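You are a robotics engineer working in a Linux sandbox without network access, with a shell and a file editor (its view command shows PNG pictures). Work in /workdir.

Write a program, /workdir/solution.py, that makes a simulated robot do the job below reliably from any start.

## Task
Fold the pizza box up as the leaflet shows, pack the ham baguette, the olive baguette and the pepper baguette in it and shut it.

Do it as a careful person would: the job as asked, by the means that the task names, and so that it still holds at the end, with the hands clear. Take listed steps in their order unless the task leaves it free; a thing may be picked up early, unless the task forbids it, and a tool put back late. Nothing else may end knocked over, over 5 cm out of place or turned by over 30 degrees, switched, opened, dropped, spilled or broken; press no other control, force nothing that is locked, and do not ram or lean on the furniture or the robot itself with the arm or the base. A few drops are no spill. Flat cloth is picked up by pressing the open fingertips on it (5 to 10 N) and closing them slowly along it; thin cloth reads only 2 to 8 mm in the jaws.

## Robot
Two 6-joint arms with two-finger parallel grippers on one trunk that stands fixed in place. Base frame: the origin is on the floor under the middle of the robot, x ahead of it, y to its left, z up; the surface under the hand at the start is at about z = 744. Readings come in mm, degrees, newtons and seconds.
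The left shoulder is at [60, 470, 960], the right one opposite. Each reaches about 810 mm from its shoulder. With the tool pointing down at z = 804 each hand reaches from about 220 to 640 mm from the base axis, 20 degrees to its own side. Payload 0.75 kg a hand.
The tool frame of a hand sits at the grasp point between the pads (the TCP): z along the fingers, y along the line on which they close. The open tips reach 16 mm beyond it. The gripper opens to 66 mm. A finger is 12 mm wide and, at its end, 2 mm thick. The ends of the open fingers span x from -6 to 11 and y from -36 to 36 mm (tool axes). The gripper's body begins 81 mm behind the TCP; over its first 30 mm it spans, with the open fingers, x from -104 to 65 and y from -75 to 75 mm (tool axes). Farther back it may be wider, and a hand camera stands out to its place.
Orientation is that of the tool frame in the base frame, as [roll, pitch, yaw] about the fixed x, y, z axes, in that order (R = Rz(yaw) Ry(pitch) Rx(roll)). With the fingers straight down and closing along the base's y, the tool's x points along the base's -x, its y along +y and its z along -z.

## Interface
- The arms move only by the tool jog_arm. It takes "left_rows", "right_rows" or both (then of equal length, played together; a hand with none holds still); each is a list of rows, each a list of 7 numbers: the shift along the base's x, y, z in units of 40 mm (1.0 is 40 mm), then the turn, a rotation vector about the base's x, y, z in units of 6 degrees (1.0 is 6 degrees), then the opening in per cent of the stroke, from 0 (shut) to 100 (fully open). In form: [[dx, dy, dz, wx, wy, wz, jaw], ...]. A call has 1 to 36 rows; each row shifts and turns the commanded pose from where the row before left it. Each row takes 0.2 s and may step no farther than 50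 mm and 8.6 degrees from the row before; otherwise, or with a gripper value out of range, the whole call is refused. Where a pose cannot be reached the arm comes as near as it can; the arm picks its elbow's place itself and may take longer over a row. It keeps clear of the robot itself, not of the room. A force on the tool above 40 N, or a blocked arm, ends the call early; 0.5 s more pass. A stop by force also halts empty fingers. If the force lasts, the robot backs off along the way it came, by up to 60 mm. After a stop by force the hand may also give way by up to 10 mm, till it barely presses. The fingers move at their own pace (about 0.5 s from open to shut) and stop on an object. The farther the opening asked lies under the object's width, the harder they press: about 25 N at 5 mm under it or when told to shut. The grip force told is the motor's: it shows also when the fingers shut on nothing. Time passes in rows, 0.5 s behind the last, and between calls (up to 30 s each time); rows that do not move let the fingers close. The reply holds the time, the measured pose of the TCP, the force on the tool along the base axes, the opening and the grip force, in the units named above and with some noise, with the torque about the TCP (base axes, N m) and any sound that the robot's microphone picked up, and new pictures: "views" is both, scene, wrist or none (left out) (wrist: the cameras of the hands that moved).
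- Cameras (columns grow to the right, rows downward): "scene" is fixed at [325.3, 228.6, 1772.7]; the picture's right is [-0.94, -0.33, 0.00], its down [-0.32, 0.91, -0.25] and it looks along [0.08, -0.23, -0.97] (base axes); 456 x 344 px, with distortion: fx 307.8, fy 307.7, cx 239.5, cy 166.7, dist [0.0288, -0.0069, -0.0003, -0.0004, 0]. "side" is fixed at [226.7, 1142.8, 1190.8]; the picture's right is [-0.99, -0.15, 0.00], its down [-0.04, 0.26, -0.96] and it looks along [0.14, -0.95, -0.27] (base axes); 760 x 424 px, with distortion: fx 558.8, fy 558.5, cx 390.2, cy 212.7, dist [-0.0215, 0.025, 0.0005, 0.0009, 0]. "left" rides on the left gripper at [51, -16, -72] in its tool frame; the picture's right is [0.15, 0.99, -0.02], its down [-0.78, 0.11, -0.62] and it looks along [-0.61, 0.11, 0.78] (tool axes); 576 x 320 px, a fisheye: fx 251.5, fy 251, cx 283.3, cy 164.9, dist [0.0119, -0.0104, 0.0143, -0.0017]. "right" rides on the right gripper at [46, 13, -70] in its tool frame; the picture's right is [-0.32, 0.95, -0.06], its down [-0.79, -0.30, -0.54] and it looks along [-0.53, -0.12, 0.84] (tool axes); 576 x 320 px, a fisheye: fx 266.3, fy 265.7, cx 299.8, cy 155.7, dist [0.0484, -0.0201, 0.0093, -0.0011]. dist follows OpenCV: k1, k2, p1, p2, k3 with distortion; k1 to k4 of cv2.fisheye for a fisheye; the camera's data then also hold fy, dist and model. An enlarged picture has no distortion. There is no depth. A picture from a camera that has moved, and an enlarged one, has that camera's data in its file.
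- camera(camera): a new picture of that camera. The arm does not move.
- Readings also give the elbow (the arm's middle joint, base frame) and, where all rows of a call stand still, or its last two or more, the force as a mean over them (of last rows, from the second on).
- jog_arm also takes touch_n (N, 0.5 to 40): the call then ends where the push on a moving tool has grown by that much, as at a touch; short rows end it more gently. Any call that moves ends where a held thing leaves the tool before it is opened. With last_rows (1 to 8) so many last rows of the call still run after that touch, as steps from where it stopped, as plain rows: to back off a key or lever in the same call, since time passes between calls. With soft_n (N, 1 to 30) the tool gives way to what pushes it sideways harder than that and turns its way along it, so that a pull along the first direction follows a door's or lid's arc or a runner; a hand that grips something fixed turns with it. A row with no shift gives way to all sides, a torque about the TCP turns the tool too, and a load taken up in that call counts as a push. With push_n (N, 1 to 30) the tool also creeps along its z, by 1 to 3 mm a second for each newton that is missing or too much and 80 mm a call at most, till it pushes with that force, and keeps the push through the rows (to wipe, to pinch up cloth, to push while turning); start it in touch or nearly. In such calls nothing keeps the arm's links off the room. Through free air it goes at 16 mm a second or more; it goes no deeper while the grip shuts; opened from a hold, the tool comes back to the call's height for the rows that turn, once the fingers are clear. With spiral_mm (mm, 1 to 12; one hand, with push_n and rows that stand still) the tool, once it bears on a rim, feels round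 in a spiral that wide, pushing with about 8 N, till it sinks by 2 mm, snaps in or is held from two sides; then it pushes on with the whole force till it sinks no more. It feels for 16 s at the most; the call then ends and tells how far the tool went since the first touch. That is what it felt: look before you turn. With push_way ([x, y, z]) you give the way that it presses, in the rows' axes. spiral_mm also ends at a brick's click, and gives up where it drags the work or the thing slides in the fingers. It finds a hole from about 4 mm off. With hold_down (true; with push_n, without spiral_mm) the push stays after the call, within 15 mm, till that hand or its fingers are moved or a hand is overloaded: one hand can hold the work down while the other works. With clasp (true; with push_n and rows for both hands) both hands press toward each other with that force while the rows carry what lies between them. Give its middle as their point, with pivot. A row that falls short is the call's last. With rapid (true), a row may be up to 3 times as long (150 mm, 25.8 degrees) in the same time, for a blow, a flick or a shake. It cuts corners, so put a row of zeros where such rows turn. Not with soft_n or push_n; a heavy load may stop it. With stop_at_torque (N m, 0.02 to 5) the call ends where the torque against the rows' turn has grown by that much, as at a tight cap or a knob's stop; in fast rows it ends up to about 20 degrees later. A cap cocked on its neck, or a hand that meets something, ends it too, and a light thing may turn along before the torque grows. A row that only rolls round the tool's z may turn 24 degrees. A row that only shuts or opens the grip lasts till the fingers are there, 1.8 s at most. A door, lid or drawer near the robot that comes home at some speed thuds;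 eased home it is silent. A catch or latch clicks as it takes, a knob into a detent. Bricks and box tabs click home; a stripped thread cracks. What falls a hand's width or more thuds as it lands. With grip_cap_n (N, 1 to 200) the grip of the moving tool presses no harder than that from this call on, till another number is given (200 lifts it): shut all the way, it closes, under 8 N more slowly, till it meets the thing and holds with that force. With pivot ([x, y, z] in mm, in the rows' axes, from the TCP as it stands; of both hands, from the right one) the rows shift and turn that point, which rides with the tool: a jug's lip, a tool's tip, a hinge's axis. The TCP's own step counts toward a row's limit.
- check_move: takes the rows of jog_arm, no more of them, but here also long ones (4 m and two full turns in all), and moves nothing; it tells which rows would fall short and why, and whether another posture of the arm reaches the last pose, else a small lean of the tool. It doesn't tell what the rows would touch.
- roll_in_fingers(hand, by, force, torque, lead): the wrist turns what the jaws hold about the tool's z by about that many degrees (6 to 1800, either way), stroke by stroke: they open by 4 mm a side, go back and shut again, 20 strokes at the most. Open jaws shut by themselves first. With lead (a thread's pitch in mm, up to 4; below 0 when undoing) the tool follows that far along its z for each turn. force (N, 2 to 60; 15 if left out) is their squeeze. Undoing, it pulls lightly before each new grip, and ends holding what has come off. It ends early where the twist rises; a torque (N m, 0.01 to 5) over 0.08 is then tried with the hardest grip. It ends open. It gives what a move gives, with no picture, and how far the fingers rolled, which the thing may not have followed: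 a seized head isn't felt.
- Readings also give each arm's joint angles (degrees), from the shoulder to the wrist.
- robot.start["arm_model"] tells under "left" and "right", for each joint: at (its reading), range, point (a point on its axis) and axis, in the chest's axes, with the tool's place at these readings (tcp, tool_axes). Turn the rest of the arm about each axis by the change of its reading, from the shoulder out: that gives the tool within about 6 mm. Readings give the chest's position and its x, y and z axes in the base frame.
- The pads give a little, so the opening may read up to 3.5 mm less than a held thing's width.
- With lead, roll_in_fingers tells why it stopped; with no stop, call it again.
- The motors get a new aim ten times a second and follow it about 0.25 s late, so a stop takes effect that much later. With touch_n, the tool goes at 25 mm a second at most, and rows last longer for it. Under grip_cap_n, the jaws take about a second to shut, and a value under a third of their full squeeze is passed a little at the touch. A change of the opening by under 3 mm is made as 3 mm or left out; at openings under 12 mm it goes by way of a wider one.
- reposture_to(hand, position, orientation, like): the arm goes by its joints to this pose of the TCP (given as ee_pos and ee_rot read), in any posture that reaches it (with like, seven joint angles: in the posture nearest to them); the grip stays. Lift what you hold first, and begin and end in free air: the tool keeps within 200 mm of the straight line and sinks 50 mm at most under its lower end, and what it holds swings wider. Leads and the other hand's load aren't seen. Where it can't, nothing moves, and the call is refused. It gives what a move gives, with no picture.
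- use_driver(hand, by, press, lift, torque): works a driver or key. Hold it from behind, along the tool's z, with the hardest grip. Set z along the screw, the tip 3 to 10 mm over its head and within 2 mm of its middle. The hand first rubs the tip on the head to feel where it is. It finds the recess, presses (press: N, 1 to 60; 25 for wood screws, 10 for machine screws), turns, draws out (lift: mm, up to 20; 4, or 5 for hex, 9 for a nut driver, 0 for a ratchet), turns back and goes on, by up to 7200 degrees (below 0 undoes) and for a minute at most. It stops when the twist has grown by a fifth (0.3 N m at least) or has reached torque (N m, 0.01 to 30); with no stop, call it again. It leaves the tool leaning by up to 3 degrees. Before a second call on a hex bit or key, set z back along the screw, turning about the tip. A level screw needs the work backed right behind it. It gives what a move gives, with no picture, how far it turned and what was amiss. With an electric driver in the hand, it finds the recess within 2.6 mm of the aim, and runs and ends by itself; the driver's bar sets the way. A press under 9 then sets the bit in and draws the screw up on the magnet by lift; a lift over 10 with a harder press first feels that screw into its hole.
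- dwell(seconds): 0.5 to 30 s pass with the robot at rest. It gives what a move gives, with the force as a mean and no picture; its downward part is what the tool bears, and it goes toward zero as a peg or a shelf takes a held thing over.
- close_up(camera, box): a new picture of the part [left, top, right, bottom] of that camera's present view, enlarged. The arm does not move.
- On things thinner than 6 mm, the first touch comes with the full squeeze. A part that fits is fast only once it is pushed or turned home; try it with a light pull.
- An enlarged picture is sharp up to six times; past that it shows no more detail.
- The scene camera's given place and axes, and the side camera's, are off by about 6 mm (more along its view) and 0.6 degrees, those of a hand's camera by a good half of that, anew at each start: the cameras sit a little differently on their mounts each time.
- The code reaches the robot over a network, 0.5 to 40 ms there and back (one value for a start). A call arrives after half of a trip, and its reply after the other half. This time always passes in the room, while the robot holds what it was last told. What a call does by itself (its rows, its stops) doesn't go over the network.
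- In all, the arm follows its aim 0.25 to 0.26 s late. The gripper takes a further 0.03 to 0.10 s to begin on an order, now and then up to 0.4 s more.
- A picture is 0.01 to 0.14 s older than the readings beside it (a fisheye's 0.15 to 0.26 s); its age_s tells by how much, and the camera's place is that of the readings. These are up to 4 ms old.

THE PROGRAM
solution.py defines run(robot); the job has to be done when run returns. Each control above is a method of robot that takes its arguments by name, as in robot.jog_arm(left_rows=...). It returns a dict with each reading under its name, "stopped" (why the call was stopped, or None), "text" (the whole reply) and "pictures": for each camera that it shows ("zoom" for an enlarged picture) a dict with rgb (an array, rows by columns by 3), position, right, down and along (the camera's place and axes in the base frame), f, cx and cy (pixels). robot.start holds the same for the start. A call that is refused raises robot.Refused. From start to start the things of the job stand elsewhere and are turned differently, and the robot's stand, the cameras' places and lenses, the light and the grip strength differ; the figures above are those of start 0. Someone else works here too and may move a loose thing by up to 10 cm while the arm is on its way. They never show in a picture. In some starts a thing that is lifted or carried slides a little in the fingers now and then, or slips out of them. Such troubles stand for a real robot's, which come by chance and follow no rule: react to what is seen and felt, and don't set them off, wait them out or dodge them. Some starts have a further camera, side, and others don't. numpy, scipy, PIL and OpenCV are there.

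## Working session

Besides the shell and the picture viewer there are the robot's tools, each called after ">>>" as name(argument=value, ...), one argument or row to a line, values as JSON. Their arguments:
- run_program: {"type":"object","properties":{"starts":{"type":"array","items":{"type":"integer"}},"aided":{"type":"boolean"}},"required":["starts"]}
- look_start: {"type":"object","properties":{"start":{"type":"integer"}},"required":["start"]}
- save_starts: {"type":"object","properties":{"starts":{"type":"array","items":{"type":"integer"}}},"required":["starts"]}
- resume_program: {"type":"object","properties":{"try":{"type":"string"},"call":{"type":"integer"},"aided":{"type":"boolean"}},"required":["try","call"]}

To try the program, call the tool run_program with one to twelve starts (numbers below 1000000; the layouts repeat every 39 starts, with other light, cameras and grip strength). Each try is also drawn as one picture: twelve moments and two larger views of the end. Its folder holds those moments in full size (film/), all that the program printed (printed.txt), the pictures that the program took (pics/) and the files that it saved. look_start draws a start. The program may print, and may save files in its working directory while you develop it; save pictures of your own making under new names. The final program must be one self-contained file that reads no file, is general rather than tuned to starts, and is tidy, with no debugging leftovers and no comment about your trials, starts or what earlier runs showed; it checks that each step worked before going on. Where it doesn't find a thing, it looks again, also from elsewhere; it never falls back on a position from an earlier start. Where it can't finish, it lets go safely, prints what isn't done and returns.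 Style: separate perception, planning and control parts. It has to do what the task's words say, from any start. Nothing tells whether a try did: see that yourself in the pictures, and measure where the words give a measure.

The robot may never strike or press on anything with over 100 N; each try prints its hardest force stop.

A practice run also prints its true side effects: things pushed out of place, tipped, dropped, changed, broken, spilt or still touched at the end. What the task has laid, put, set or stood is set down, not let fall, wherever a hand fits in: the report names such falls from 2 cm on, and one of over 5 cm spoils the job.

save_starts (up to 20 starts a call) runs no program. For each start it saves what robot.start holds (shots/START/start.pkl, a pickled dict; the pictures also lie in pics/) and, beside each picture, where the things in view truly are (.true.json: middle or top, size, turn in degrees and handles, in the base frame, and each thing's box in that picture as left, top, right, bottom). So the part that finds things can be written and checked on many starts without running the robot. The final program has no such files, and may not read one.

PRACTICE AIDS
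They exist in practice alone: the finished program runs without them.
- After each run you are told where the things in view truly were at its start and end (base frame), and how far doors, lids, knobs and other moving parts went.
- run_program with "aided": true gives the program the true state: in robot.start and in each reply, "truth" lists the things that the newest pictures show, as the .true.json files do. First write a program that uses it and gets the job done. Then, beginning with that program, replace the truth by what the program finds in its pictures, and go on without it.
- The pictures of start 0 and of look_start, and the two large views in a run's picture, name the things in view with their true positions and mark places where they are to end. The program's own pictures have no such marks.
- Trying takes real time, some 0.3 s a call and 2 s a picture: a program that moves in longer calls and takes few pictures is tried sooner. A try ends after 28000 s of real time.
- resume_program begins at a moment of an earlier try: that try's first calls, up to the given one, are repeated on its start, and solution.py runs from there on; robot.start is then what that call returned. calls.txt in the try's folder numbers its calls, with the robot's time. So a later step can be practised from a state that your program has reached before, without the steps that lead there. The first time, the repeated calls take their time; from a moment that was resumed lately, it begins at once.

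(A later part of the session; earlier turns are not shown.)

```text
truly, at the start (base frame, mm): pizza box middle [344.0, -141.0, 734.0], turned 115.0 degrees; ham baguette middle [538.0, 272.0, 746.0], turned -157.0 degrees; pizza box inside top [343.0, -141.0, 735.0], turned 115.0 degrees; olive baguette middle [598.0, 202.0, 746.0], turned 46.0 degrees; pepper baguette middle [463.0, 323.0, 746.0], turned -145.0 degrees; pizza box right side middle [295.0, -36.0, 734.0], turned to 0.0 degrees (shut 90.0, open 0.0); pizza box right back ear middle [186.0, -87.0, 734.0], turned to 0.0 degrees (shut 90.0, open 0.0); pizza box back wall middle [235.0, -192.0, 734.0], turned to -0.0 degrees (shut 90.0, open 0.0); pizza box right front ear middle [406.0, 16.0, 734.0], turned to -0.0 degrees (shut 90.0, open 0.0); baking tray middle [534.0, 260.0, 738.0], turned 41.0 degrees; pizza box front wall middle [454.0, -89.0, 734.0], turned to -0.0 degrees (shut 90.0, open 0.0); pizza box wall top middle [478.0, -78.0, 734.0], turned to -0.0 degrees (shut 90.0, open 0.0); pizza box left side middle [393.0, -245.0, 734.0], turned to 0.0 degrees (shut 90.0, open 0.0); pizza box inner wall middle [503.0, -67.0, 734.0], turned to 0.0 degrees (shut 90.0, open 0.0); pizza box right lid wing middle [82.0, -146.0, 734.0], turned to 0.0 degrees (shut 90.0, open 0.0); pizza box left back ear middle [284.0, -296.0, 734.0], turned to 0.0 degrees (shut 90.0, open 0.0)
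truly, at the end (base frame, mm): pizza box middle [426.0, -27.0, 734.0], turned 143.0 degrees; ham baguette middle [538.0, 272.0, 746.0], turned -157.0 degrees; pizza box inside top [425.0, -29.0, 735.0], turned 143.0 degrees; olive baguette middle [598.0, 202.0, 746.0], turned 46.0 degrees; pepper baguette middle [463.0, 323.0, 746.0], turned -145.0 degrees; pizza box left lid wing middle [364.0, -282.0, 734.0], turned to 0.1 degrees (shut 90.0, open 0.0); baking tray middle [534.0, 260.0, 738.0], turned 41.0 degrees; leaflet middle [677.0, -247.0, 865.0], turned -124.0 degrees; pizza box left back ear middle [419.0, -144.0, 759.0], turned to 82.9 degrees (shut 90.0, open 0.0); pizza box lid flap middle [214.0, -303.0, 734.0], turned to 0.0 degrees (shut 90.0, open 0.0); pizza box lid middle [282.0, -215.0, 734.0], turned to -0.0 degrees (shut 90.0, open 0.0); pizza box back wall middle [352.0, -123.0, 734.0], turned to 0.0 degrees (shut 90.0, open 0.0); pizza box right front ear middle [432.0, 85.0, 759.0], turned to 89.9 degrees (shut 90.0, open 0.0); pizza box left side middle [499.0, -83.0, 758.0], turned to 88.6 degrees (shut 90.0, open 0.0); pizza box wall top middle [483.0, 47.0, 783.0], turned to 79.5 degrees (shut 90.0, open 0.0); pizza box right back ear middle [293.0, -72.0, 758.0], turned to 31.6 degrees (shut 90.0, open 0.0)
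truly, parts that move: pizza box right side turns from 90 (shut) to 0 (open) degrees: 0 at the start, 0 to 150.2 on the way, 88.5 at the end; pizza box right back ear turns from 90 (shut) to 0 (open) degrees: 0 at the start, -42.5 to 68 on the way, 31.6 at the end; pizza box back wall turns from 90 (shut) to 0 (open) degrees: -0 at the start, -0.3 to 0.1 on the way, 0 at the end; pizza box right front ear turns from 90 (shut) to 0 (open) degrees: -0 at the start, -42.6 to 138.7 on the way, 89.9 at the end; pizza box front wall turns from 90 (shut) to 0 (open) degrees: -0 at the start, -0 to 90.8 on the way, 89.5 at the end; pizza box wall top turns from 90 (shut) to 0 (open) degrees: -0 at the start, -0 to 98 on the way, 79.5 at the end; pizza box left side turns from 90 (shut) to 0 (open) degrees: 0 at the start, 0 to 144.6 on the way, 88.6 at the end; pizza box inner wall turns from 90 (shut) to 0 (open) degrees: 0 at the start, 0 to 109.7 on the way, 99.5 at the end

start 3: the program ran to its end; ended at 1057 s after 556 calls; force stops 0; side effects: none; picture: runs/058_start3/film.png
truly, at the start (base frame, mm): pizza box middle [358.0, -150.0, 744.0], turned 175.0 degrees; ham baguette middle [456.0, 314.0, 756.0], turned -34.0 degrees; pizza box inside top [358.0, -152.0, 746.0], turned 175.0 degrees; olive baguette middle [437.0, 244.0, 756.0], turned 160.0 degrees; pepper baguette middle [410.0, 180.0, 756.0], turned 158.0 degrees; baking tray middle [445.0, 249.0, 748.0], turned 162.0 degrees; pizza box front wall middle [368.0, -30.0, 744.0], turned to -0.0 degrees (shut 90.0, open 0.0); pizza box wall top middle [371.0, -3.0, 744.0], turned to -0.0 degrees (shut 90.0, open 0.0); pizza box inner wall middle [373.0, 24.0, 744.0], turned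 to 0.0 degrees (shut 90.0, open 0.0); pizza box right front ear middle [253.0, -18.0, 744.0], turned to -0.0 degrees (shut 90.0, open 0.0); pizza box right side middle [243.0, -140.0, 744.0], turned to 0.0 degrees (shut 90.0, open 0.0); pizza box left front ear middle [484.0, -38.0, 744.0], turned to -0.0 degrees (shut 90.0, open 0.0); pizza box left side middle [473.0, -160.0, 744.0], turned to 0.0 degrees (shut 90.0, open 0.0); pizza box back wall middle [348.0, -270.0, 744.0], turned to -0.0 degrees (shut 90.0, open 0.0); pizza box right back ear middle [233.0, -260.0, 744.0], turned to 0.0 degrees (shut 90.0, open 0.0); pizza box left back ear middle [463.0, -280.0, 744.0], turned to 0.0 degrees (shut 90.0, open 0.0)
truly, at the end (base frame, mm): pizza box middle [341.0, -32.0, 744.0], turned -172.0 degrees; ham baguette middle [340.0, 25.0, 756.0], turned 6.0 degrees; pizza box inside top [341.0, -33.0, 746.0], turned -172.0 degrees; olive baguette middle [343.0, -28.0, 756.0], turned -173.0 degrees; pepper baguette middle [351.0, -98.0, 756.0], turned -172.0 degrees; baking tray middle [445.0, 250.0, 748.0], turned 162.0 degrees; pizza box back wall middle [355.0, -128.0, 769.0], turned to 88.3 degrees (shut 90.0, open 0.0); pizza box left back ear middle [418.0, -115.0, 769.0], turned to 89.5 degrees (shut 90.0, open 0.0); pizza box right back ear middle [290.0, -133.0, 769.0], turned to 89.5 degrees (shut 90.0, open 0.0); pizza box left front ear middle [389.0, 70.0, 769.0], turned to 89.6 degrees (shut 90.0, open 0.0); pizza box wall top middle [327.0, 61.0, 793.0], turned to 81.0 degrees (shut 90.0, open 0.0); pizza box front wall middle [327.0, 64.0, 769.0], turned to 89.5 degrees (shut 90.0, open 0.0); pizza box lid middle [342.0, -38.0, 791.0], turned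 to 92.8 degrees (shut 90.0, open 0.0); pizza box inner wall middle [328.0, 57.0, 770.0], turned to 98.1 degrees (shut 90.0, open 0.0); pizza box lid flap middle [328.0, 53.0, 769.0], turned to 87.1 degrees (shut 90.0, open 0.0)
truly, parts that move: pizza box front wall turns from 90 (shut) to 0 (open) degrees: -0 at the start, -0 to 90.9 on the way, 89.5 at the end; pizza box wall top turns from 90 (shut) to 0 (open) degrees: -0 at the start, -0 to 98.1 on the way, 81 at the end; pizza box inner wall turns from 90 (shut) to 0 (open) degrees: 0 at the start, 0 to 109.3 on the way, 98.1 at the end; pizza box right front ear turns from 90 (shut) to 0 (open) degrees: -0 at the start, -55.4 to 137.8 on the way, 89.6 at the end; pizza box right side turns from 90 (shut) to 0 (open) degrees: 0 at the start, 0 to 153.9 on the way, 89.3 at the end; pizza box left front ear turns from 90 (shut) to 0 (open) degrees: -0 at the start, -72.6 to 141.9 on the way, 89.6 at the end; pizza box left side turns from 90 (shut) to 0 (open) degrees: 0 at the start, 0 to 159 on the way, 89.3 at the end; pizza box back wall turns from 90 (shut) to 0 (open) degrees: -0 at the start, -0.2 to 90.5 on the way, 88.3 at the end

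start 7: the program ran to its end; ended at 662 s after 349 calls; force stops 0; side effects: none; picture: runs/058_start7/film.png
truly, at the start (base frame, mm): pizza box middle [405.0, -79.0, 739.0], turned -159.0 degrees; ham baguette middle [367.0, 295.0, 751.0], turned -17.0 degrees; pizza box inside top [406.0, -81.0, 740.0], turned -159.0 degrees; olive baguette middle [362.0, 402.0, 751.0], turned -167.0 degrees; pepper baguette middle [387.0, 209.0, 751.0], turned 8.0 degrees; baking tray middle [371.0, 303.0, 743.0], turned -173.0 degrees; pizza box right side middle [297.0, -120.0, 739.0], turned to 0.0 degrees (shut 90.0, open 0.0); pizza box front wall middle [362.0, 34.0, 739.0], turned to -0.0 degrees (shut 90.0, open 0.0); pizza box right front ear middle [254.0, -6.0, 739.0], turned to -0.0 degrees (shut 90.0, open 0.0); pizza box wall top middle [353.0, 59.0, 739.0], turned to -0.0 degrees (shut 90.0, open 0.0); pizza box inner wall middle [343.0, 84.0, 739.0], turned to 0.0 degrees (shut 90.0, open 0.0); pizza box left side middle [513.0, -38.0, 739.0], turned to 0.0 degrees (shut 90.0, open 0.0); pizza box back wall middle [448.0, -192.0, 739.0], turned to -0.0 degrees (shut 90.0, open 0.0); pizza box left front ear middle [470.0, 76.0, 739.0], turned to -0.0 degrees (shut 90.0, open 0.0); pizza box right back ear middle [340.0, -233.0, 739.0], turned to 0.0 degrees (shut 90.0, open 0.0); pizza box left back ear middle [556.0, -151.0, 739.0], turned to 0.0 degrees (shut 90.0, open 0.0)
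truly, at the end (base frame, mm): pizza box middle [427.0, -33.0, 739.0], turned 133.0 degrees; ham baguette middle [367.0, 295.0, 751.0], turned -17.0 degrees; pizza box inside top [426.0, -34.0, 740.0], turned 133.0 degrees; olive baguette middle [362.0, 402.0, 751.0], turned -167.0 degrees; pepper baguette middle [387.0, 209.0, 751.0], turned 8.0 degrees; baking tray middle [371.0, 303.0, 743.0], turned -173.0 degrees; pizza box left lid wing middle [324.0, -274.0, 739.0], turned to 0.3 degrees (shut 90.0, open 0.0); pizza box left back ear middle [401.0, -146.0, 763.0], turned to 84.2 degrees (shut 90.0, open 0.0); pizza box lid middle [254.0, -194.0, 739.0], turned to -0.1 degrees (shut 90.0, open 0.0); pizza box lid flap middle [173.0, -270.0, 739.0], turned to 0.0 degrees (shut 90.0, open 0.0); pizza box left side middle [490.0, -100.0, 763.0], turned to 88.6 degrees (shut 90.0, open 0.0); pizza box back wall middle [339.0, -115.0, 739.0], turned to 0.1 degrees (shut 90.0, open 0.0); pizza box right front ear middle [452.0, 77.0, 764.0], turned to 89.9 degrees (shut 90.0, open 0.0); pizza box wall top middle [496.0, 31.0, 787.0], turned to 79.6 degrees (shut 90.0, open 0.0)
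truly, parts that move: pizza box right side turns from 90 (shut) to 0 (open) degrees: 0 at the start, 0 to 154.7 on the way, 88.6 at the end; pizza box front wall turns from 90 (shut) to 0 (open) degrees: -0 at the start, -0 to 90.7 on the way, 89.5 at the end; pizza box right front ear turns from 90 (shut) to 0 (open) degrees: -0 at the start, -58.2 to 136.2 on the way, 89.9 at the end; pizza box wall top turns from 90 (shut) to 0 (open) degrees: -0 at the start, -0 to 98.3 on the way, 79.6 at the end; pizza box inner wall turns from 90 (shut) to 0 (open) degrees: 0 at the start, 0 to 109 on the way, 99.4 at the end; pizza box left side turns from 90 (shut) to 0 (open) degrees: 0 at the start, 0 to 148.9 on the way, 88.6 at the end; pizza box back wall turns from 90 (shut) to 0 (open) degrees: -0 at the start, -0.9 to 0.1 on the way, 0.1 at the end; pizza box left front ear turns from 90 (shut) to 0 (open) degrees: -0 at the start, -36.6 to 138.2 on the way, 89.9 at the end

start 9: the program ran to its end; ended at 981 s after 506 calls; force stops 0; side effects: none; picture: runs/058_start9/film.png
truly, at the start (base frame, mm): pizza box middle [479.0, -118.0, 738.0], turned -168.0 degrees; ham baguette middle [563.0, 248.0, 751.0], turned -93.0 degrees; pizza box inside top [479.0, -120.0, 740.0], turned -168.0 degrees; olive baguette middle [406.0, 277.0, 751.0], turned 68.0 degrees; pepper baguette middle [483.0, 271.0, 751.0], turned 66.0 degrees; baking tray middle [472.0, 272.0, 742.0], turned 70.0 degrees; pizza box right front ear middle [340.0, -23.0, 738.0], turned to -0.0 degrees (shut 90.0, open 0.0); pizza box right side middle [365.0, -143.0, 738.0], turned to 0.0 degrees (shut 90.0, open 0.0); pizza box inner wall middle [442.0, 53.0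, 738.0], turned to 0.0 degrees (shut 90.0, open 0.0); pizza box front wall middle [453.0, 0.0, 738.0], turned to -0.0 degrees (shut 90.0, open 0.0); pizza box wall top middle [448.0, 27.0, 738.0], turned to -0.0 degrees (shut 90.0, open 0.0); pizza box left front ear middle [566.0, 26.0, 738.0], turned to -0.0 degrees (shut 90.0, open 0.0); pizza box right back ear middle [391.0, -260.0, 738.0], turned to 0.0 degrees (shut 90.0, open 0.0); pizza box back wall middle [504.0, -236.0, 738.0], turned to -0.0 degrees (shut 90.0, open 0.0)
truly, at the end (base frame, mm): pizza box middle [381.0, 2.0, 738.0], turned 177.0 degrees; ham baguette middle [381.0, 55.0, 750.0], turned 177.0 degrees; pizza box inside top [381.0, 1.0, 740.0], turned 177.0 degrees; olive baguette middle [381.0, -1.0, 750.0], turned -5.0 degrees; pepper baguette middle [382.0, -61.0, 750.0], turned -2.0 degrees; baking tray middle [472.0, 272.0, 742.0], turned 70.0 degrees; pizza box wall top middle [386.0, 96.0, 787.0], turned to 79.8 degrees (shut 90.0, open 0.0); pizza box front wall middle [386.0, 99.0, 762.0], turned to 89.5 degrees (shut 90.0, open 0.0); pizza box inner wall middle [386.0, 92.0, 764.0], turned to 99.2 degrees (shut 90.0, open 0.0); pizza box left front ear middle [448.0, 92.0, 763.0], turned to 89.6 degrees (shut 90.0, open 0.0); pizza box back wall middle [376.0, -95.0, 762.0], turned to 87.4 degrees (shut 90.0, open 0.0); pizza box left back ear middle [441.0, -94.0, 763.0], turned to 89.6 degrees (shut 90.0, open 0.0); pizza box lid flap middle [385.0, 87.0, 765.0], turned to 86.7 degrees (shut 90.0, open 0.0); pizza box right front ear middle [323.0, 99.0, 763.0], turned to 89.6 degrees (shut 90.0, open 0.0); pizza box right back ear middle [312.0, -88.0, 763.0], turned to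 89.4 degrees (shut 90.0, open 0.0)
truly, parts that move: pizza box right front ear turns from 90 (shut) to 0 (open) degrees: -0 at the start, -29.1 to 134.3 on the way, 89.6 at the end; pizza box right side turns from 90 (shut) to 0 (open) degrees: 0 at the start, 0 to 147 on the way, 89.3 at the end; pizza box inner wall turns from 90 (shut) to 0 (open) degrees: 0 at the start, 0 to 108.5 on the way, 99.2 at the end; pizza box front wall turns from 90 (shut) to 0 (open) degrees: -0 at the start, -0 to 91.3 on the way, 89.5 at the end; pizza box wall top turns from 90 (shut) to 0 (open) degrees: -0 at the start, -0 to 98.8 on the way, 79.8 at the end; pizza box left front ear turns from 90 (shut) to 0 (open) degrees: -0 at the start, -14.6 to 132.1 on the way, 89.6 at the end; pizza box right back ear turns from 90 (shut) to 0 (open) degrees: 0 at the start, -29.1 to 143.3 on the way, 89.4 at the end; pizza box back wall turns from 90 (shut) to 0 (open) degrees: -0 at the start, -0.1 to 90.5 on the way, 87.4 at the end

start 10: the program ran to its end; ended at 533 s after 327 calls; force stops 2, the hardest at 40 N; side effects: order leaflet on the floor; picture: runs/058_start10/film.png
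truly, at the start (base frame, mm): pizza box middle [315.0, -209.0, 745.0], turned 171.0 degrees; ham baguette middle [318.0, 188.0, 758.0], turned 86.0 degrees; pizza box inside top [315.0, -211.0, 746.0], turned 171.0 degrees; olive baguette middle [404.0, 149.0, 758.0], turned 69.0 degrees; pepper baguette middle [474.0, 121.0, 758.0], turned -90.0 degrees; pizza box left side middle [429.0, -227.0, 745.0], turned to 0.0 degrees (shut 90.0, open 0.0); pizza box front wall middle [335.0, -90.0, 745.0], turned to -0.0 degrees (shut 90.0, open 0.0); pizza box left front ear middle [449.0, -107.0, 745.0], turned to -0.0 degrees (shut 90.0, open 0.0); pizza box wall top middle [339.0, -63.0, 745.0], turned to -0.0 degrees (shut 90.0, open 0.0); pizza box back wall middle [296.0, -328.0, 745.0], turned to -0.0 degrees (shut 90.0, open 0.0); pizza box left back ear middle [410.0, -346.0, 745.0], turned to 0.0 degrees (shut 90.0, open 0.0); pizza box right side middle [201.0, -190.0, 745.0], turned to 0.0 degrees (shut 90.0, open 0.0); pizza box inner wall middle [344.0, -36.0, 745.0], turned to 0.0 degrees (shut 90.0, open 0.0); leaflet middle [627.0, -237.0, 876.0], turned -95.0 degrees; baking tray middle [390.0, 152.0, 749.0], turned 70.0 degrees; pizza box right front ear middle [221.0, -69.0, 745.0], turned to -0.0 degrees (shut 90.0, open 0.0)
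truly, at the end (base frame, mm): pizza box middle [462.0, 780.0, 71.0], turned 31.0 degrees; ham baguette middle [318.0, 188.0, 758.0], turned 86.0 degrees; pizza box inside top [463.0, 779.0, 69.0], turned 31.0 degrees; olive baguette middle [404.0, 149.0, 758.0], turned 69.0 degrees; pepper baguette middle [474.0, 121.0, 758.0], turned -90.0 degrees; baking tray middle [390.0, 152.0, 749.0], turned 70.0 degrees
truly, parts that move: pizza box left side turns from 90 (shut) to 0 (open) degrees: 0 at the start, 0 to 158.8 on the way, 90.4 at the end; pizza box front wall turns from 90 (shut) to 0 (open) degrees: -0 at the start, -0 to 91.5 on the way, 59.8 at the end; pizza box left front ear turns from 90 (shut) to 0 (open) degrees: -0 at the start, -72 to 140.6 on the way, 88.1 at the end; pizza box wall top turns from 90 (shut) to 0 (open) degrees: -0 at the start, -0 to 86.2 on the way, 45.3 at the end; pizza box back wall turns from 90 (shut) to 0 (open) degrees: -0 at the start, -0.4 to 2.7 on the way, 2.7 at the end; pizza box left back ear turns from 90 (shut) to 0 (open) degrees: 0 at the start, -72 to 0 on the way, -38.2 at the end; pizza box right side turns from 90 (shut) to 0 (open) degrees: 0 at the start, 0 to 148.1 on the way, 84.1 at the end; pizza box inner wall turns from 90 (shut) to 0 (open) degrees: 0 at the start, 0 to 11.2 on the way, 1.4 at the end

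start 11: the program ran to its end; ended at 949 s after 494 calls; force stops 0; side effects: none; picture: runs/058_start11/film.png
truly, at the start (base frame, mm): pizza box middle [307.0, -14.0, 750.0], turned -166.0 degrees; ham baguette middle [378.0, 262.0, 763.0], turned -106.0 degrees; pizza box inside top [308.0, -16.0, 752.0], turned -166.0 degrees; olive baguette middle [493.0, 229.0, 763.0], turned 67.0 degrees; pepper baguette middle [299.0, 293.0, 763.0], turned 80.0 degrees; baking tray middle [397.0, 267.0, 755.0], turned -107.0 degrees; pizza box right side middle [195.0, -43.0, 750.0], turned to 0.0 degrees (shut 90.0, open 0.0); pizza box back wall middle [337.0, -131.0, 750.0], turned to -0.0 degrees (shut 90.0, open 0.0); pizza box front wall middle [278.0, 103.0, 750.0], turned to -0.0 degrees (shut 90.0, open 0.0); pizza box left side middle [420.0, 15.0, 750.0], turned to 0.0 degrees (shut 90.0, open 0.0); pizza box right back ear middle [225.0, -159.0, 750.0], turned to 0.0 degrees (shut 90.0, open 0.0); pizza box wall top middle [271.0, 129.0, 750.0], turned to -0.0 degrees (shut 90.0, open 0.0); pizza box right front ear middle [165.0, 76.0, 750.0], turned to -0.0 degrees (shut 90.0, open 0.0); pizza box left back ear middle [449.0, -102.0, 750.0], turned to 0.0 degrees (shut 90.0, open 0.0); pizza box inner wall middle [264.0, 156.0, 750.0], turned to 0.0 degrees (shut 90.0, open 0.0); pizza box left front ear middle [389.0, 133.0, 750.0], turned to -0.0 degrees (shut 90.0, open 0.0)
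truly, at the end (base frame, mm): pizza box middle [330.0, 16.0, 750.0], turned -176.0 degrees; ham baguette middle [329.0, 69.0, 762.0], turned -177.0 degrees; pizza box inside top [331.0, 15.0, 752.0], turned -176.0 degrees; olive baguette middle [333.0, 18.0, 762.0], turned 3.0 degrees; pepper baguette middle [336.0, -44.0, 762.0], turned 3.0 degrees; baking tray middle [389.0, 270.0, 755.0], turned -107.0 degrees; pizza box wall top middle [325.0, 110.0, 799.0], turned to 79.3 degrees (shut 90.0, open 0.0); pizza box left front ear middle [387.0, 113.0, 775.0], turned to 89.6 degrees (shut 90.0, open 0.0); pizza box front wall middle [324.0, 113.0, 774.0], turned to 89.5 degrees (shut 90.0, open 0.0); pizza box inner wall middle [325.0, 106.0, 776.0], turned to 99.7 degrees (shut 90.0, open 0.0); pizza box lid flap middle [325.0, 101.0, 777.0], turned to 86.9 degrees (shut 90.0, open 0.0); pizza box left back ear middle [401.0, -73.0, 775.0], turned to 89.4 degrees (shut 90.0, open 0.0); pizza box back wall middle [337.0, -81.0, 774.0], turned to 87.6 degrees (shut 90.0, open 0.0); pizza box right front ear middle [262.0, 106.0, 775.0], turned to 89.6 degrees (shut 90.0, open 0.0); pizza box right back ear middle [272.0, -81.0, 775.0], turned to 89.4 degrees (shut 90.0, open 0.0); leaflet middle [674.0, -86.0, 881.0], turned -73.0 degrees
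truly, parts that move: pizza box right side turns from 90 (shut) to 0 (open) degrees: 0 at the start, 0 to 147.5 on the way, 89.3 at the end; pizza box back wall turns from 90 (shut) to 0 (open) degrees: -0 at the start, -0.3 to 90.5 on the way, 87.6 at the end; pizza box front wall turns from 90 (shut) to 0 (open) degrees: -0 at the start, -0 to 90.7 on the way, 89.5 at the end; pizza box left side turns from 90 (shut) to 0 (open) degrees: 0 at the start, 0 to 145.1 on the way, 89.3 at the end; pizza box right back ear turns from 90 (shut) to 0 (open) degrees: 0 at the start, -31 to 147.6 on the way, 89.4 at the end; pizza box wall top turns from 90 (shut) to 0 (open) degrees: -0 at the start, -0 to 97.9 on the way, 79.3 at the end; pizza box right front ear turns from 90 (shut) to 0 (open) degrees: -0 at the start, -31.1 to 134.4 on the way, 89.6 at the end; pizza box left back ear turns from 90 (shut) to 0 (open) degrees: 0 at the start, -24.7 to 144.5 on the way, 89.4 at the end

start 14: the program ran to its end; ended at 1102 s after 562 calls; force stops 0; side effects: none; picture: runs/058_start14/film.png
truly, at the start (base frame, mm): pizza box middle [325.0, -130.0, 749.0], turned 173.0 degrees; ham baguette middle [492.0, 144.0, 762.0], turned -120.0 degrees; pizza box inside top [325.0, -131.0, 751.0], turned 173.0 degrees; olive baguette middle [394.0, 173.0, 762.0], turned 87.0 degrees; pepper baguette middle [325.0, 167.0, 762.0], turned -83.0 degrees; baking tray middle [397.0, 164.0, 753.0], turned -96.0 degrees; pizza box front wall middle [339.0, -10.0, 749.0], turned to -0.0 degrees (shut 90.0, open 0.0); pizza box left side middle [440.0, -144.0, 749.0], turned to 0.0 degrees (shut 90.0, open 0.0); pizza box right side middle [210.0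, -116.0, 749.0], turned to 0.0 degrees (shut 90.0, open 0.0); pizza box wall top middle [343.0, 17.0, 749.0], turned to -0.0 degrees (shut 90.0, open 0.0); pizza box inner wall middle [346.0, 44.0, 749.0], turned to 0.0 degrees (shut 90.0, open 0.0); pizza box back wall middle [310.0, -250.0, 749.0], turned to -0.0 degrees (shut 90.0, open 0.0); pizza box left front ear middle [454.0, -22.0, 749.0], turned to -0.0 degrees (shut 90.0, open 0.0); pizza box right front ear middle [225.0, 6.0, 749.0], turned to -0.0 degrees (shut 90.0, open 0.0); pizza box left back ear middle [425.0, -263.0, 749.0], turned to 0.0 degrees (shut 90.0, open 0.0); pizza box right back ear middle [196.0, -235.0, 749.0], turned to 0.0 degrees (shut 90.0, open 0.0)
truly, at the end (base frame, mm): pizza box middle [295.0, -44.0, 749.0], turned -176.0 degrees; ham baguette middle [294.0, 13.0, 761.0], turned -175.0 degrees; pizza box inside top [295.0, -45.0, 751.0], turned -176.0 degrees; olive baguette middle [295.0, -36.0, 761.0], turned 5.0 degrees; pepper baguette middle [303.0, -105.0, 761.0], turned 5.0 degrees; leaflet middle [667.0, -271.0, 880.0], turned -78.0 degrees; baking tray middle [397.0, 165.0, 753.0], turned -95.0 degrees; pizza box left back ear middle [366.0, -132.0, 773.0], turned to 89.5 degrees (shut 90.0, open 0.0); pizza box back wall middle [302.0, -140.0, 773.0], turned to 89.4 degrees (shut 90.0, open 0.0); pizza box right back ear middle [237.0, -142.0, 773.0], turned to 89.5 degrees (shut 90.0, open 0.0); pizza box left front ear middle [350.0, 54.0, 773.0], turned to 89.6 degrees (shut 90.0, open 0.0); pizza box wall top middle [288.0, 50.0, 798.0], turned to 79.4 degrees (shut 90.0, open 0.0); pizza box lid middle [295.0, -49.0, 795.0], turned to 91.7 degrees (shut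 90.0, open 0.0); pizza box left lid wing middle [380.0, -40.0, 776.0], turned to 93.4 degrees (shut 90.0, open 0.0); pizza box left side middle [386.0, -37.0, 773.0], turned to 89.7 degrees (shut 90.0, open 0.0); pizza box front wall middle [287.0, 53.0, 773.0], turned to 89.5 degrees (shut 90.0, open 0.0)
truly, parts that move: pizza box front wall turns from 90 (shut) to 0 (open) degrees: -0 at the start, -0 to 91.5 on the way, 89.5 at the end; pizza box left side turns from 90 (shut) to 0 (open) degrees: 0 at the start, 0 to 140.5 on the way, 89.7 at the end; pizza box right side turns from 90 (shut) to 0 (open) degrees: 0 at the start, 0 to 153 on the way, 89.3 at the end; pizza box wall top turns from 90 (shut) to 0 (open) degrees: -0 at the start, -0 to 98.1 on the way, 79.4 at the end; pizza box inner wall turns from 90 (shut) to 0 (open) degrees: 0 at the start, 0 to 108.7 on the way, 99.6 at the end; pizza box back wall turns from 90 (shut) to 0 (open) degrees: -0 at the start, -0.2 to 90.5 on the way, 89.4 at the end; pizza box left front ear turns from 90 (shut) to 0 (open) degrees: -0 at the start, -12.6 to 141.2 on the way, 89.6 at the end; pizza box right front ear turns from 90 (shut) to 0 (open) degrees: -0 at the start, -52.5 to 142.1 on the way, 89.6 at the end

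start 15: the program ran to its end; ended at 681 s after 382 calls; force stops 1, the hardest at 45 N; side effects: none; picture: runs/058_start15/film.png
truly, at the start (base frame, mm): pizza box middle [369.0, -152.0, 743.0], turned 176.0 degrees; ham baguette middle [571.0, 272.0, 756.0], turned -39.0 degrees; pizza box inside top [369.0, -154.0, 745.0], turned 176.0 degrees; olive baguette middle [524.0, 221.0, 756.0], turned -59.0 degrees; pepper baguette middle [460.0, 165.0, 756.0], turned -30.0 degrees; baking tray middle [522.0, 211.0, 747.0], turned -43.0 degrees; pizza box inner wall middle [381.0, 22.0, 743.0], turned to 0.0 degrees (shut 90.0, open 0.0); pizza box wall top middle [379.0, -4.0, 743.0], turned to -0.0 degrees (shut 90.0, open 0.0); pizza box front wall middle [377.0, -32.0, 743.0], turned to -0.0 degrees (shut 90.0, open 0.0); pizza box right side middle [253.0, -144.0, 743.0], turned to 0.0 degrees (shut 90.0, open 0.0); pizza box right front ear middle [262.0, -22.0, 743.0], turned to -0.0 degrees (shut 90.0, open 0.0); pizza box left front ear middle [493.0, -38.0, 743.0], turned to -0.0 degrees (shut 90.0, open 0.0); pizza box right back ear middle [245.0, -264.0, 743.0], turned to 0.0 degrees (shut 90.0, open 0.0); pizza box back wall middle [360.0, -273.0, 743.0], turned to -0.0 degrees (shut 90.0, open 0.0); pizza box left side middle [484.0, -160.0, 743.0], turned to 0.0 degrees (shut 90.0, open 0.0); pizza box left back ear middle [476.0, -280.0, 743.0], turned to 0.0 degrees (shut 90.0, open 0.0)
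truly, at the end (base frame, mm): pizza box middle [323.0, 50.0, 743.0], turned -166.0 degrees; ham baguette middle [571.0, 272.0, 756.0], turned -39.0 degrees; pizza box inside top [323.0, 49.0, 745.0], turned -166.0 degrees; olive baguette middle [524.0, 221.0, 756.0], turned -59.0 degrees; pepper baguette middle [460.0, 166.0, 756.0], turned -30.0 degrees; pizza box lid flap middle [400.0, -266.0, 837.0], turned to 0.1 degrees (shut 90.0, open 0.0); pizza box lid middle [376.0, -170.0, 787.0], turned to 24.6 degrees (shut 90.0, open 0.0); pizza box right lid wing middle [274.0, -198.0, 788.0], turned to 0.0 degrees (shut 90.0, open 0.0); baking tray middle [522.0, 211.0, 747.0], turned -43.0 degrees; pizza box left lid wing middle [480.0, -147.0, 788.0], turned to 0.1 degrees (shut 90.0, open 0.0); pizza box left front ear middle [361.0, 156.0, 768.0], turned to 89.6 degrees (shut 90.0, open 0.0); pizza box wall top middle [300.0, 141.0, 792.0], turned to 79.6 degrees (shut 90.0, open 0.0); leaflet middle [696.0, -234.0, 874.0], turned -88.0 degrees; pizza box front wall middle [299.0, 144.0, 767.0], turned to 89.5 degrees (shut 90.0, open 0.0); pizza box inner wall middle [301.0, 137.0, 769.0], turned to 99.4 degrees (shut 90.0, open 0.0); pizza box left side middle [412.0, 72.0, 767.0], turned to 88.7 degrees (shut 90.0, open 0.0)
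truly, parts that move: pizza box inner wall turns from 90 (shut) to 0 (open) degrees: 0 at the start, 0 to 109.2 on the way, 99.4 at the end; pizza box wall top turns from 90 (shut) to 0 (open) degrees: -0 at the start, -0 to 97.7 on the way, 79.6 at the end; pizza box front wall turns from 90 (shut) to 0 (open) degrees: -0 at the start, -0 to 90.7 on the way, 89.5 at the end; pizza box right side turns from 90 (shut) to 0 (open) degrees: 0 at the start, 0 to 147.4 on the way, 88.5 at the end; pizza box right front ear turns from 90 (shut) to 0 (open) degrees: -0 at the start, -30.4 to 133.9 on the way, 90 at the end; pizza box left front ear turns from 90 (shut) to 0 (open) degrees: -0 at the start, -72.7 to 140.5 on the way, 89.6 at the end; pizza box right back ear turns from 90 (shut) to 0 (open) degrees: 0 at the start, -30.4 to 132.9 on the way, 73.5 at the end; pizza box back wall turns from 90 (shut) to 0 (open) degrees: -0 at the start, -0.2 to 10.4 on the way, 10.4 at the end

start 16: the program ran to its end; ended at 927 s after 481 calls; force stops 0; side effects: none; picture: runs/058_start16/film.png
truly, at the start (base frame, mm): pizza box middle [357.0, -84.0, 748.0], turned -165.0 degrees; ham baguette middle [400.0, 281.0, 761.0], turned -175.0 degrees; pizza box inside top [358.0, -86.0, 750.0], turned -165.0 degrees; olive baguette middle [343.0, 227.0, 761.0], turned -16.0 degrees; pepper baguette middle [448.0, 360.0, 761.0], turned 153.0 degrees; baking tray middle [391.0, 289.0, 752.0], turned -35.0 degrees; pizza box right side middle [245.0, -114.0, 748.0], turned to 0.0 degrees (shut 90.0, open 0.0); pizza box right front ear middle [214.0, 5.0, 748.0], turned to -0.0 degrees (shut 90.0, open 0.0); pizza box front wall middle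 [326.0, 32.0, 748.0], turned to -0.0 degrees (shut 90.0, open 0.0); pizza box wall top middle [319.0, 59.0, 748.0], turned to -0.0 degrees (shut 90.0, open 0.0); pizza box left front ear middle [438.0, 63.0, 748.0], turned to -0.0 degrees (shut 90.0, open 0.0); pizza box inner wall middle [313.0, 85.0, 748.0], turned to 0.0 degrees (shut 90.0, open 0.0); pizza box right back ear middle [276.0, -230.0, 748.0], turned to 0.0 degrees (shut 90.0, open 0.0); pizza box back wall middle [388.0, -201.0, 748.0], turned to -0.0 degrees (shut 90.0, open 0.0); pizza box left side middle [469.0, -55.0, 748.0], turned to 0.0 degrees (shut 90.0, open 0.0); pizza box left back ear middle [499.0, -171.0, 748.0], turned to 0.0 degrees (shut 90.0, open 0.0)
truly, at the end (base frame, mm): pizza box middle [336.0, -22.0, 748.0], turned -164.0 degrees; ham baguette middle [314.0, 26.0, 760.0], turned -167.0 degrees; pizza box inside top [337.0, -24.0, 750.0], turned -164.0 degrees; olive baguette middle [339.0, -23.0, 760.0], turned 14.0 degrees; pepper baguette middle [351.0, -83.0, 760.0], turned -165.0 degrees; baking tray middle [390.0, 286.0, 752.0], turned -35.0 degrees; pizza box back wall middle [363.0, -116.0, 772.0], turned to 87.4 degrees (shut 90.0, open 0.0); pizza box right back ear middle [299.0, -129.0, 773.0], turned to 89.6 degrees (shut 90.0, open 0.0); pizza box left back ear middle [424.0, -94.0, 773.0], turned to 89.6 degrees (shut 90.0, open 0.0); pizza box left front ear middle [371.0, 85.0, 773.0], turned to 89.6 degrees (shut 90.0, open 0.0); pizza box wall top middle [311.0, 68.0, 797.0], turned to 80.5 degrees (shut 90.0, open 0.0); pizza box front wall middle [310.0, 71.0, 772.0], turned to 89.5 degrees (shut 90.0, open 0.0); pizza box inner wall middle [312.0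, 64.0, 774.0], turned to 98.5 degrees (shut 90.0, open 0.0); pizza box lid flap middle [313.0, 60.0, 775.0], turned to 86.5 degrees (shut 90.0, open 0.0); pizza box lid middle [338.0, -29.0, 795.0], turned to 93.2 degrees (shut 90.0, open 0.0)
truly, parts that move: pizza box right side turns from 90 (shut) to 0 (open) degrees: 0 at the start, 0 to 148.7 on the way, 89.3 at the end; pizza box right front ear turns from 90 (shut) to 0 (open) degrees: -0 at the start, -36.9 to 134.4 on the way, 89.6 at the end; pizza box front wall turns from 90 (shut) to 0 (open) degrees: -0 at the start, -0 to 90.1 on the way, 89.5 at the end; pizza box wall top turns from 90 (shut) to 0 (open) degrees: -0 at the start, -0 to 97.8 on the way, 80.5 at the end; pizza box left front ear turns from 90 (shut) to 0 (open) degrees: -0 at the start, -55.4 to 139.6 on the way, 89.6 at the end; pizza box inner wall turns from 90 (shut) to 0 (open) degrees: 0 at the start, 0 to 109.2 on the way, 98.5 at the end; pizza box right back ear turns from 90 (shut) to 0 (open) degrees: 0 at the start, -36.8 to 144.8 on the way, 89.6 at the end; pizza box back wall turns from 90 (shut) to 0 (open) degrees: -0 at the start, -0.4 to 90.5 on the way, 87.4 at the end
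```

```bash
cd /workdir && awk '/locking the front wall$/,0' runs/058_start10/out.txt | cut -c1-190 | head -40; cat part
```

```text
== 188 locking the front wall
 plan front P=1 0.1s 9.5 [ 315. -157.] 10 left sc0.5 [-15. 232.] hold [ 91.5 -60. ] [0. 0.]
190 see True s212/215 d -0 -1 -4 0 rim:12/23 inner:12/1
192 room 3s 0,2,-2 -4,-0,0 151 h-2,-1,1 o-1,-1,-0 p-0,0,1
 plan front P=229 0.6s 5.8 [ 387. -134.] -44 left sc0.4 [-15. 224.] hold [ 91.5 -60. ] [0. 0.]
196 see True s135/138 r31/34 d -0 -1 -4 0 rim:12/23 inner:12/1
201 see True s151/168 r37/45 d -0 -0 -4 -0 rim:11/23 inner:11/1
 plan front P=1 0.1s 3.6 [ 386. -132.] -43 left sc0.9 [-15. 229.] hold [ 91.5 -60. ] [0. 0.]
206 see True s149/166 l97/98 r49/62 d -0 -1 -4 0 rim:11/23 inner:11/1
212 crease t387 box=386,-133,-42 Rs=84 Ls=90 Rfe=101 Lfe=90 fw=90 wt=66 iw=9 | 1 -5 6 w19 g2 p16
  # 221 ['stopped in row 3 (left hand): the force on the tool passed its limit at 40 N (the readings are from after the stop); the commanded pose is now the measured one']
Trouble in locking the front wall: stopped in row 3 (left hand): the force on the tool passed its limit at 40 N (the readings are from after the stop); the commanded pose is now the measured
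224 see False s82/127 d 25 22 -4 -1 front:90/63 rim:90/53 inner:66/2 far front ear:80/88 near:78/87 near front ear:76/86
226 see True s123/124 d 1 -1 -4 -0 front:90/63 rim:90/53 inner:66/2 far front ear:80/88 near:78/87 near front ear:76/86
228 room 4s -8,-10,-3 -4,-1,0 151 h-2,-1,1 o-1,-1,-0 p-0,0,1
232 see True s122/123 l0/0 r0/0 d 1 -1 -4 -0 front:90/63 rim:90/53 inner:66/2 far:94/91 far front ear:80/88 near:78/87 near front ear:76/86
  fold front: 47 (3) true 63 rim 87/53 inner 87/2
  fold rim: 105 (3) true 53
  fold inner: 95 (4) true 2
  fold far front ear: 89 (2) true 88
  fold near front ear: 92 (3) true 86
236 see True s122/123 l70/75 d 0 -1 -4 -0 front:90/51 rim:90/47 inner:95/1 far:94/91 far front ear:80/88 near:78/86 near front ear:76/84
  fold front: 49 (10) true 51 rim 92/47 inner 92/1
  fold far front ear: 88 (6) true 88
  fold near front ear: 88 (3) true 84
236 see True s174/176 l141/146 d 0 -1 -4 -0 front:48/51 rim:93/47 inner:92/1 far back ear:-41/-38 near:78/86 near front ear:76/84
 plan front P=1 0.1s 4.7 [ 362. -156.] -41 left sc0.4 [-15. 136.] hold [ 91.5 -30. ] [0. 0.]
238 see True s189/191 d 0 -1 -4 -0 front:48/51 rim:93/47 inner:92/1 near:78/86 near front ear:76/84
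240 room 4s -2,2,-2 -4,-1,0 151 h-2,-1,1 o-1,-1,-0 p-0,0,1
 plan front P=253 0.9s 3.4 [ 338. -132.] -14 left sc0.1 [ 15. 136.] hold [ 91.5 -60. ] [0. 0.]
244 see True s178/180 r44/50 d 0 -1 -4 -0 front:48/51 rim:93/47 inner:93/1 near:80/86 near front ear:76/84
249 see True s199/204 r46/51 d 0 -2 -4 0 rim:93/47 inner:93/1 near:81/86 near front ear:75/84
 plan front P=1 0.1s 2.3 [ 341. -132.] -14 left sc0.6 [ 15. 138.] hold [ 91.5 -60. ] [0. 0.]
254 see True s157/162 l89/115 r67/71 d -0 -2 -4 0 rim:93/47 inner:93/1 near:81/86 near front ear:75/84
260 crease t475 box=338,-138,-12 Rfe=104 Lfe=114 wt=46 iw=1 | -1 9 -6 w20 g0 p16
  # 262 ['stopped in row 2 (left hand): the force on the tool passed its limit at 40 N (the readings are from after the stop); the commanded pose is now the measured one']
Trouble in locking the front wall: stopped in row 2 (left hand): the force on the tool passed its limit at 40 N (the readings are from after the stop); the commanded pose is now the measured
  # 264 ['heard: thud, thud, thud, thud']
265 see False s0/160 d -122 -912 670 135 front:85/60 rim:88/45 inner:6/1 near front ear:75/84
268 see False s0/160 d -122 -912 670 135 front:85/60 rim:88/45 inner:6/1 near front ear:75/84
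#!/bin/bash
./show $1 | grep -v "stops so far[^,]*, the hardest at [0-9]* N'\]$" | awk -v a=$2 -v b=$3 '{n=($1=="#"||$1=="==")?$2:$1; if(n+0>0)c=n+0; if(c>=a&&c<=b)print}' | cut -c1-${4:-120}
```

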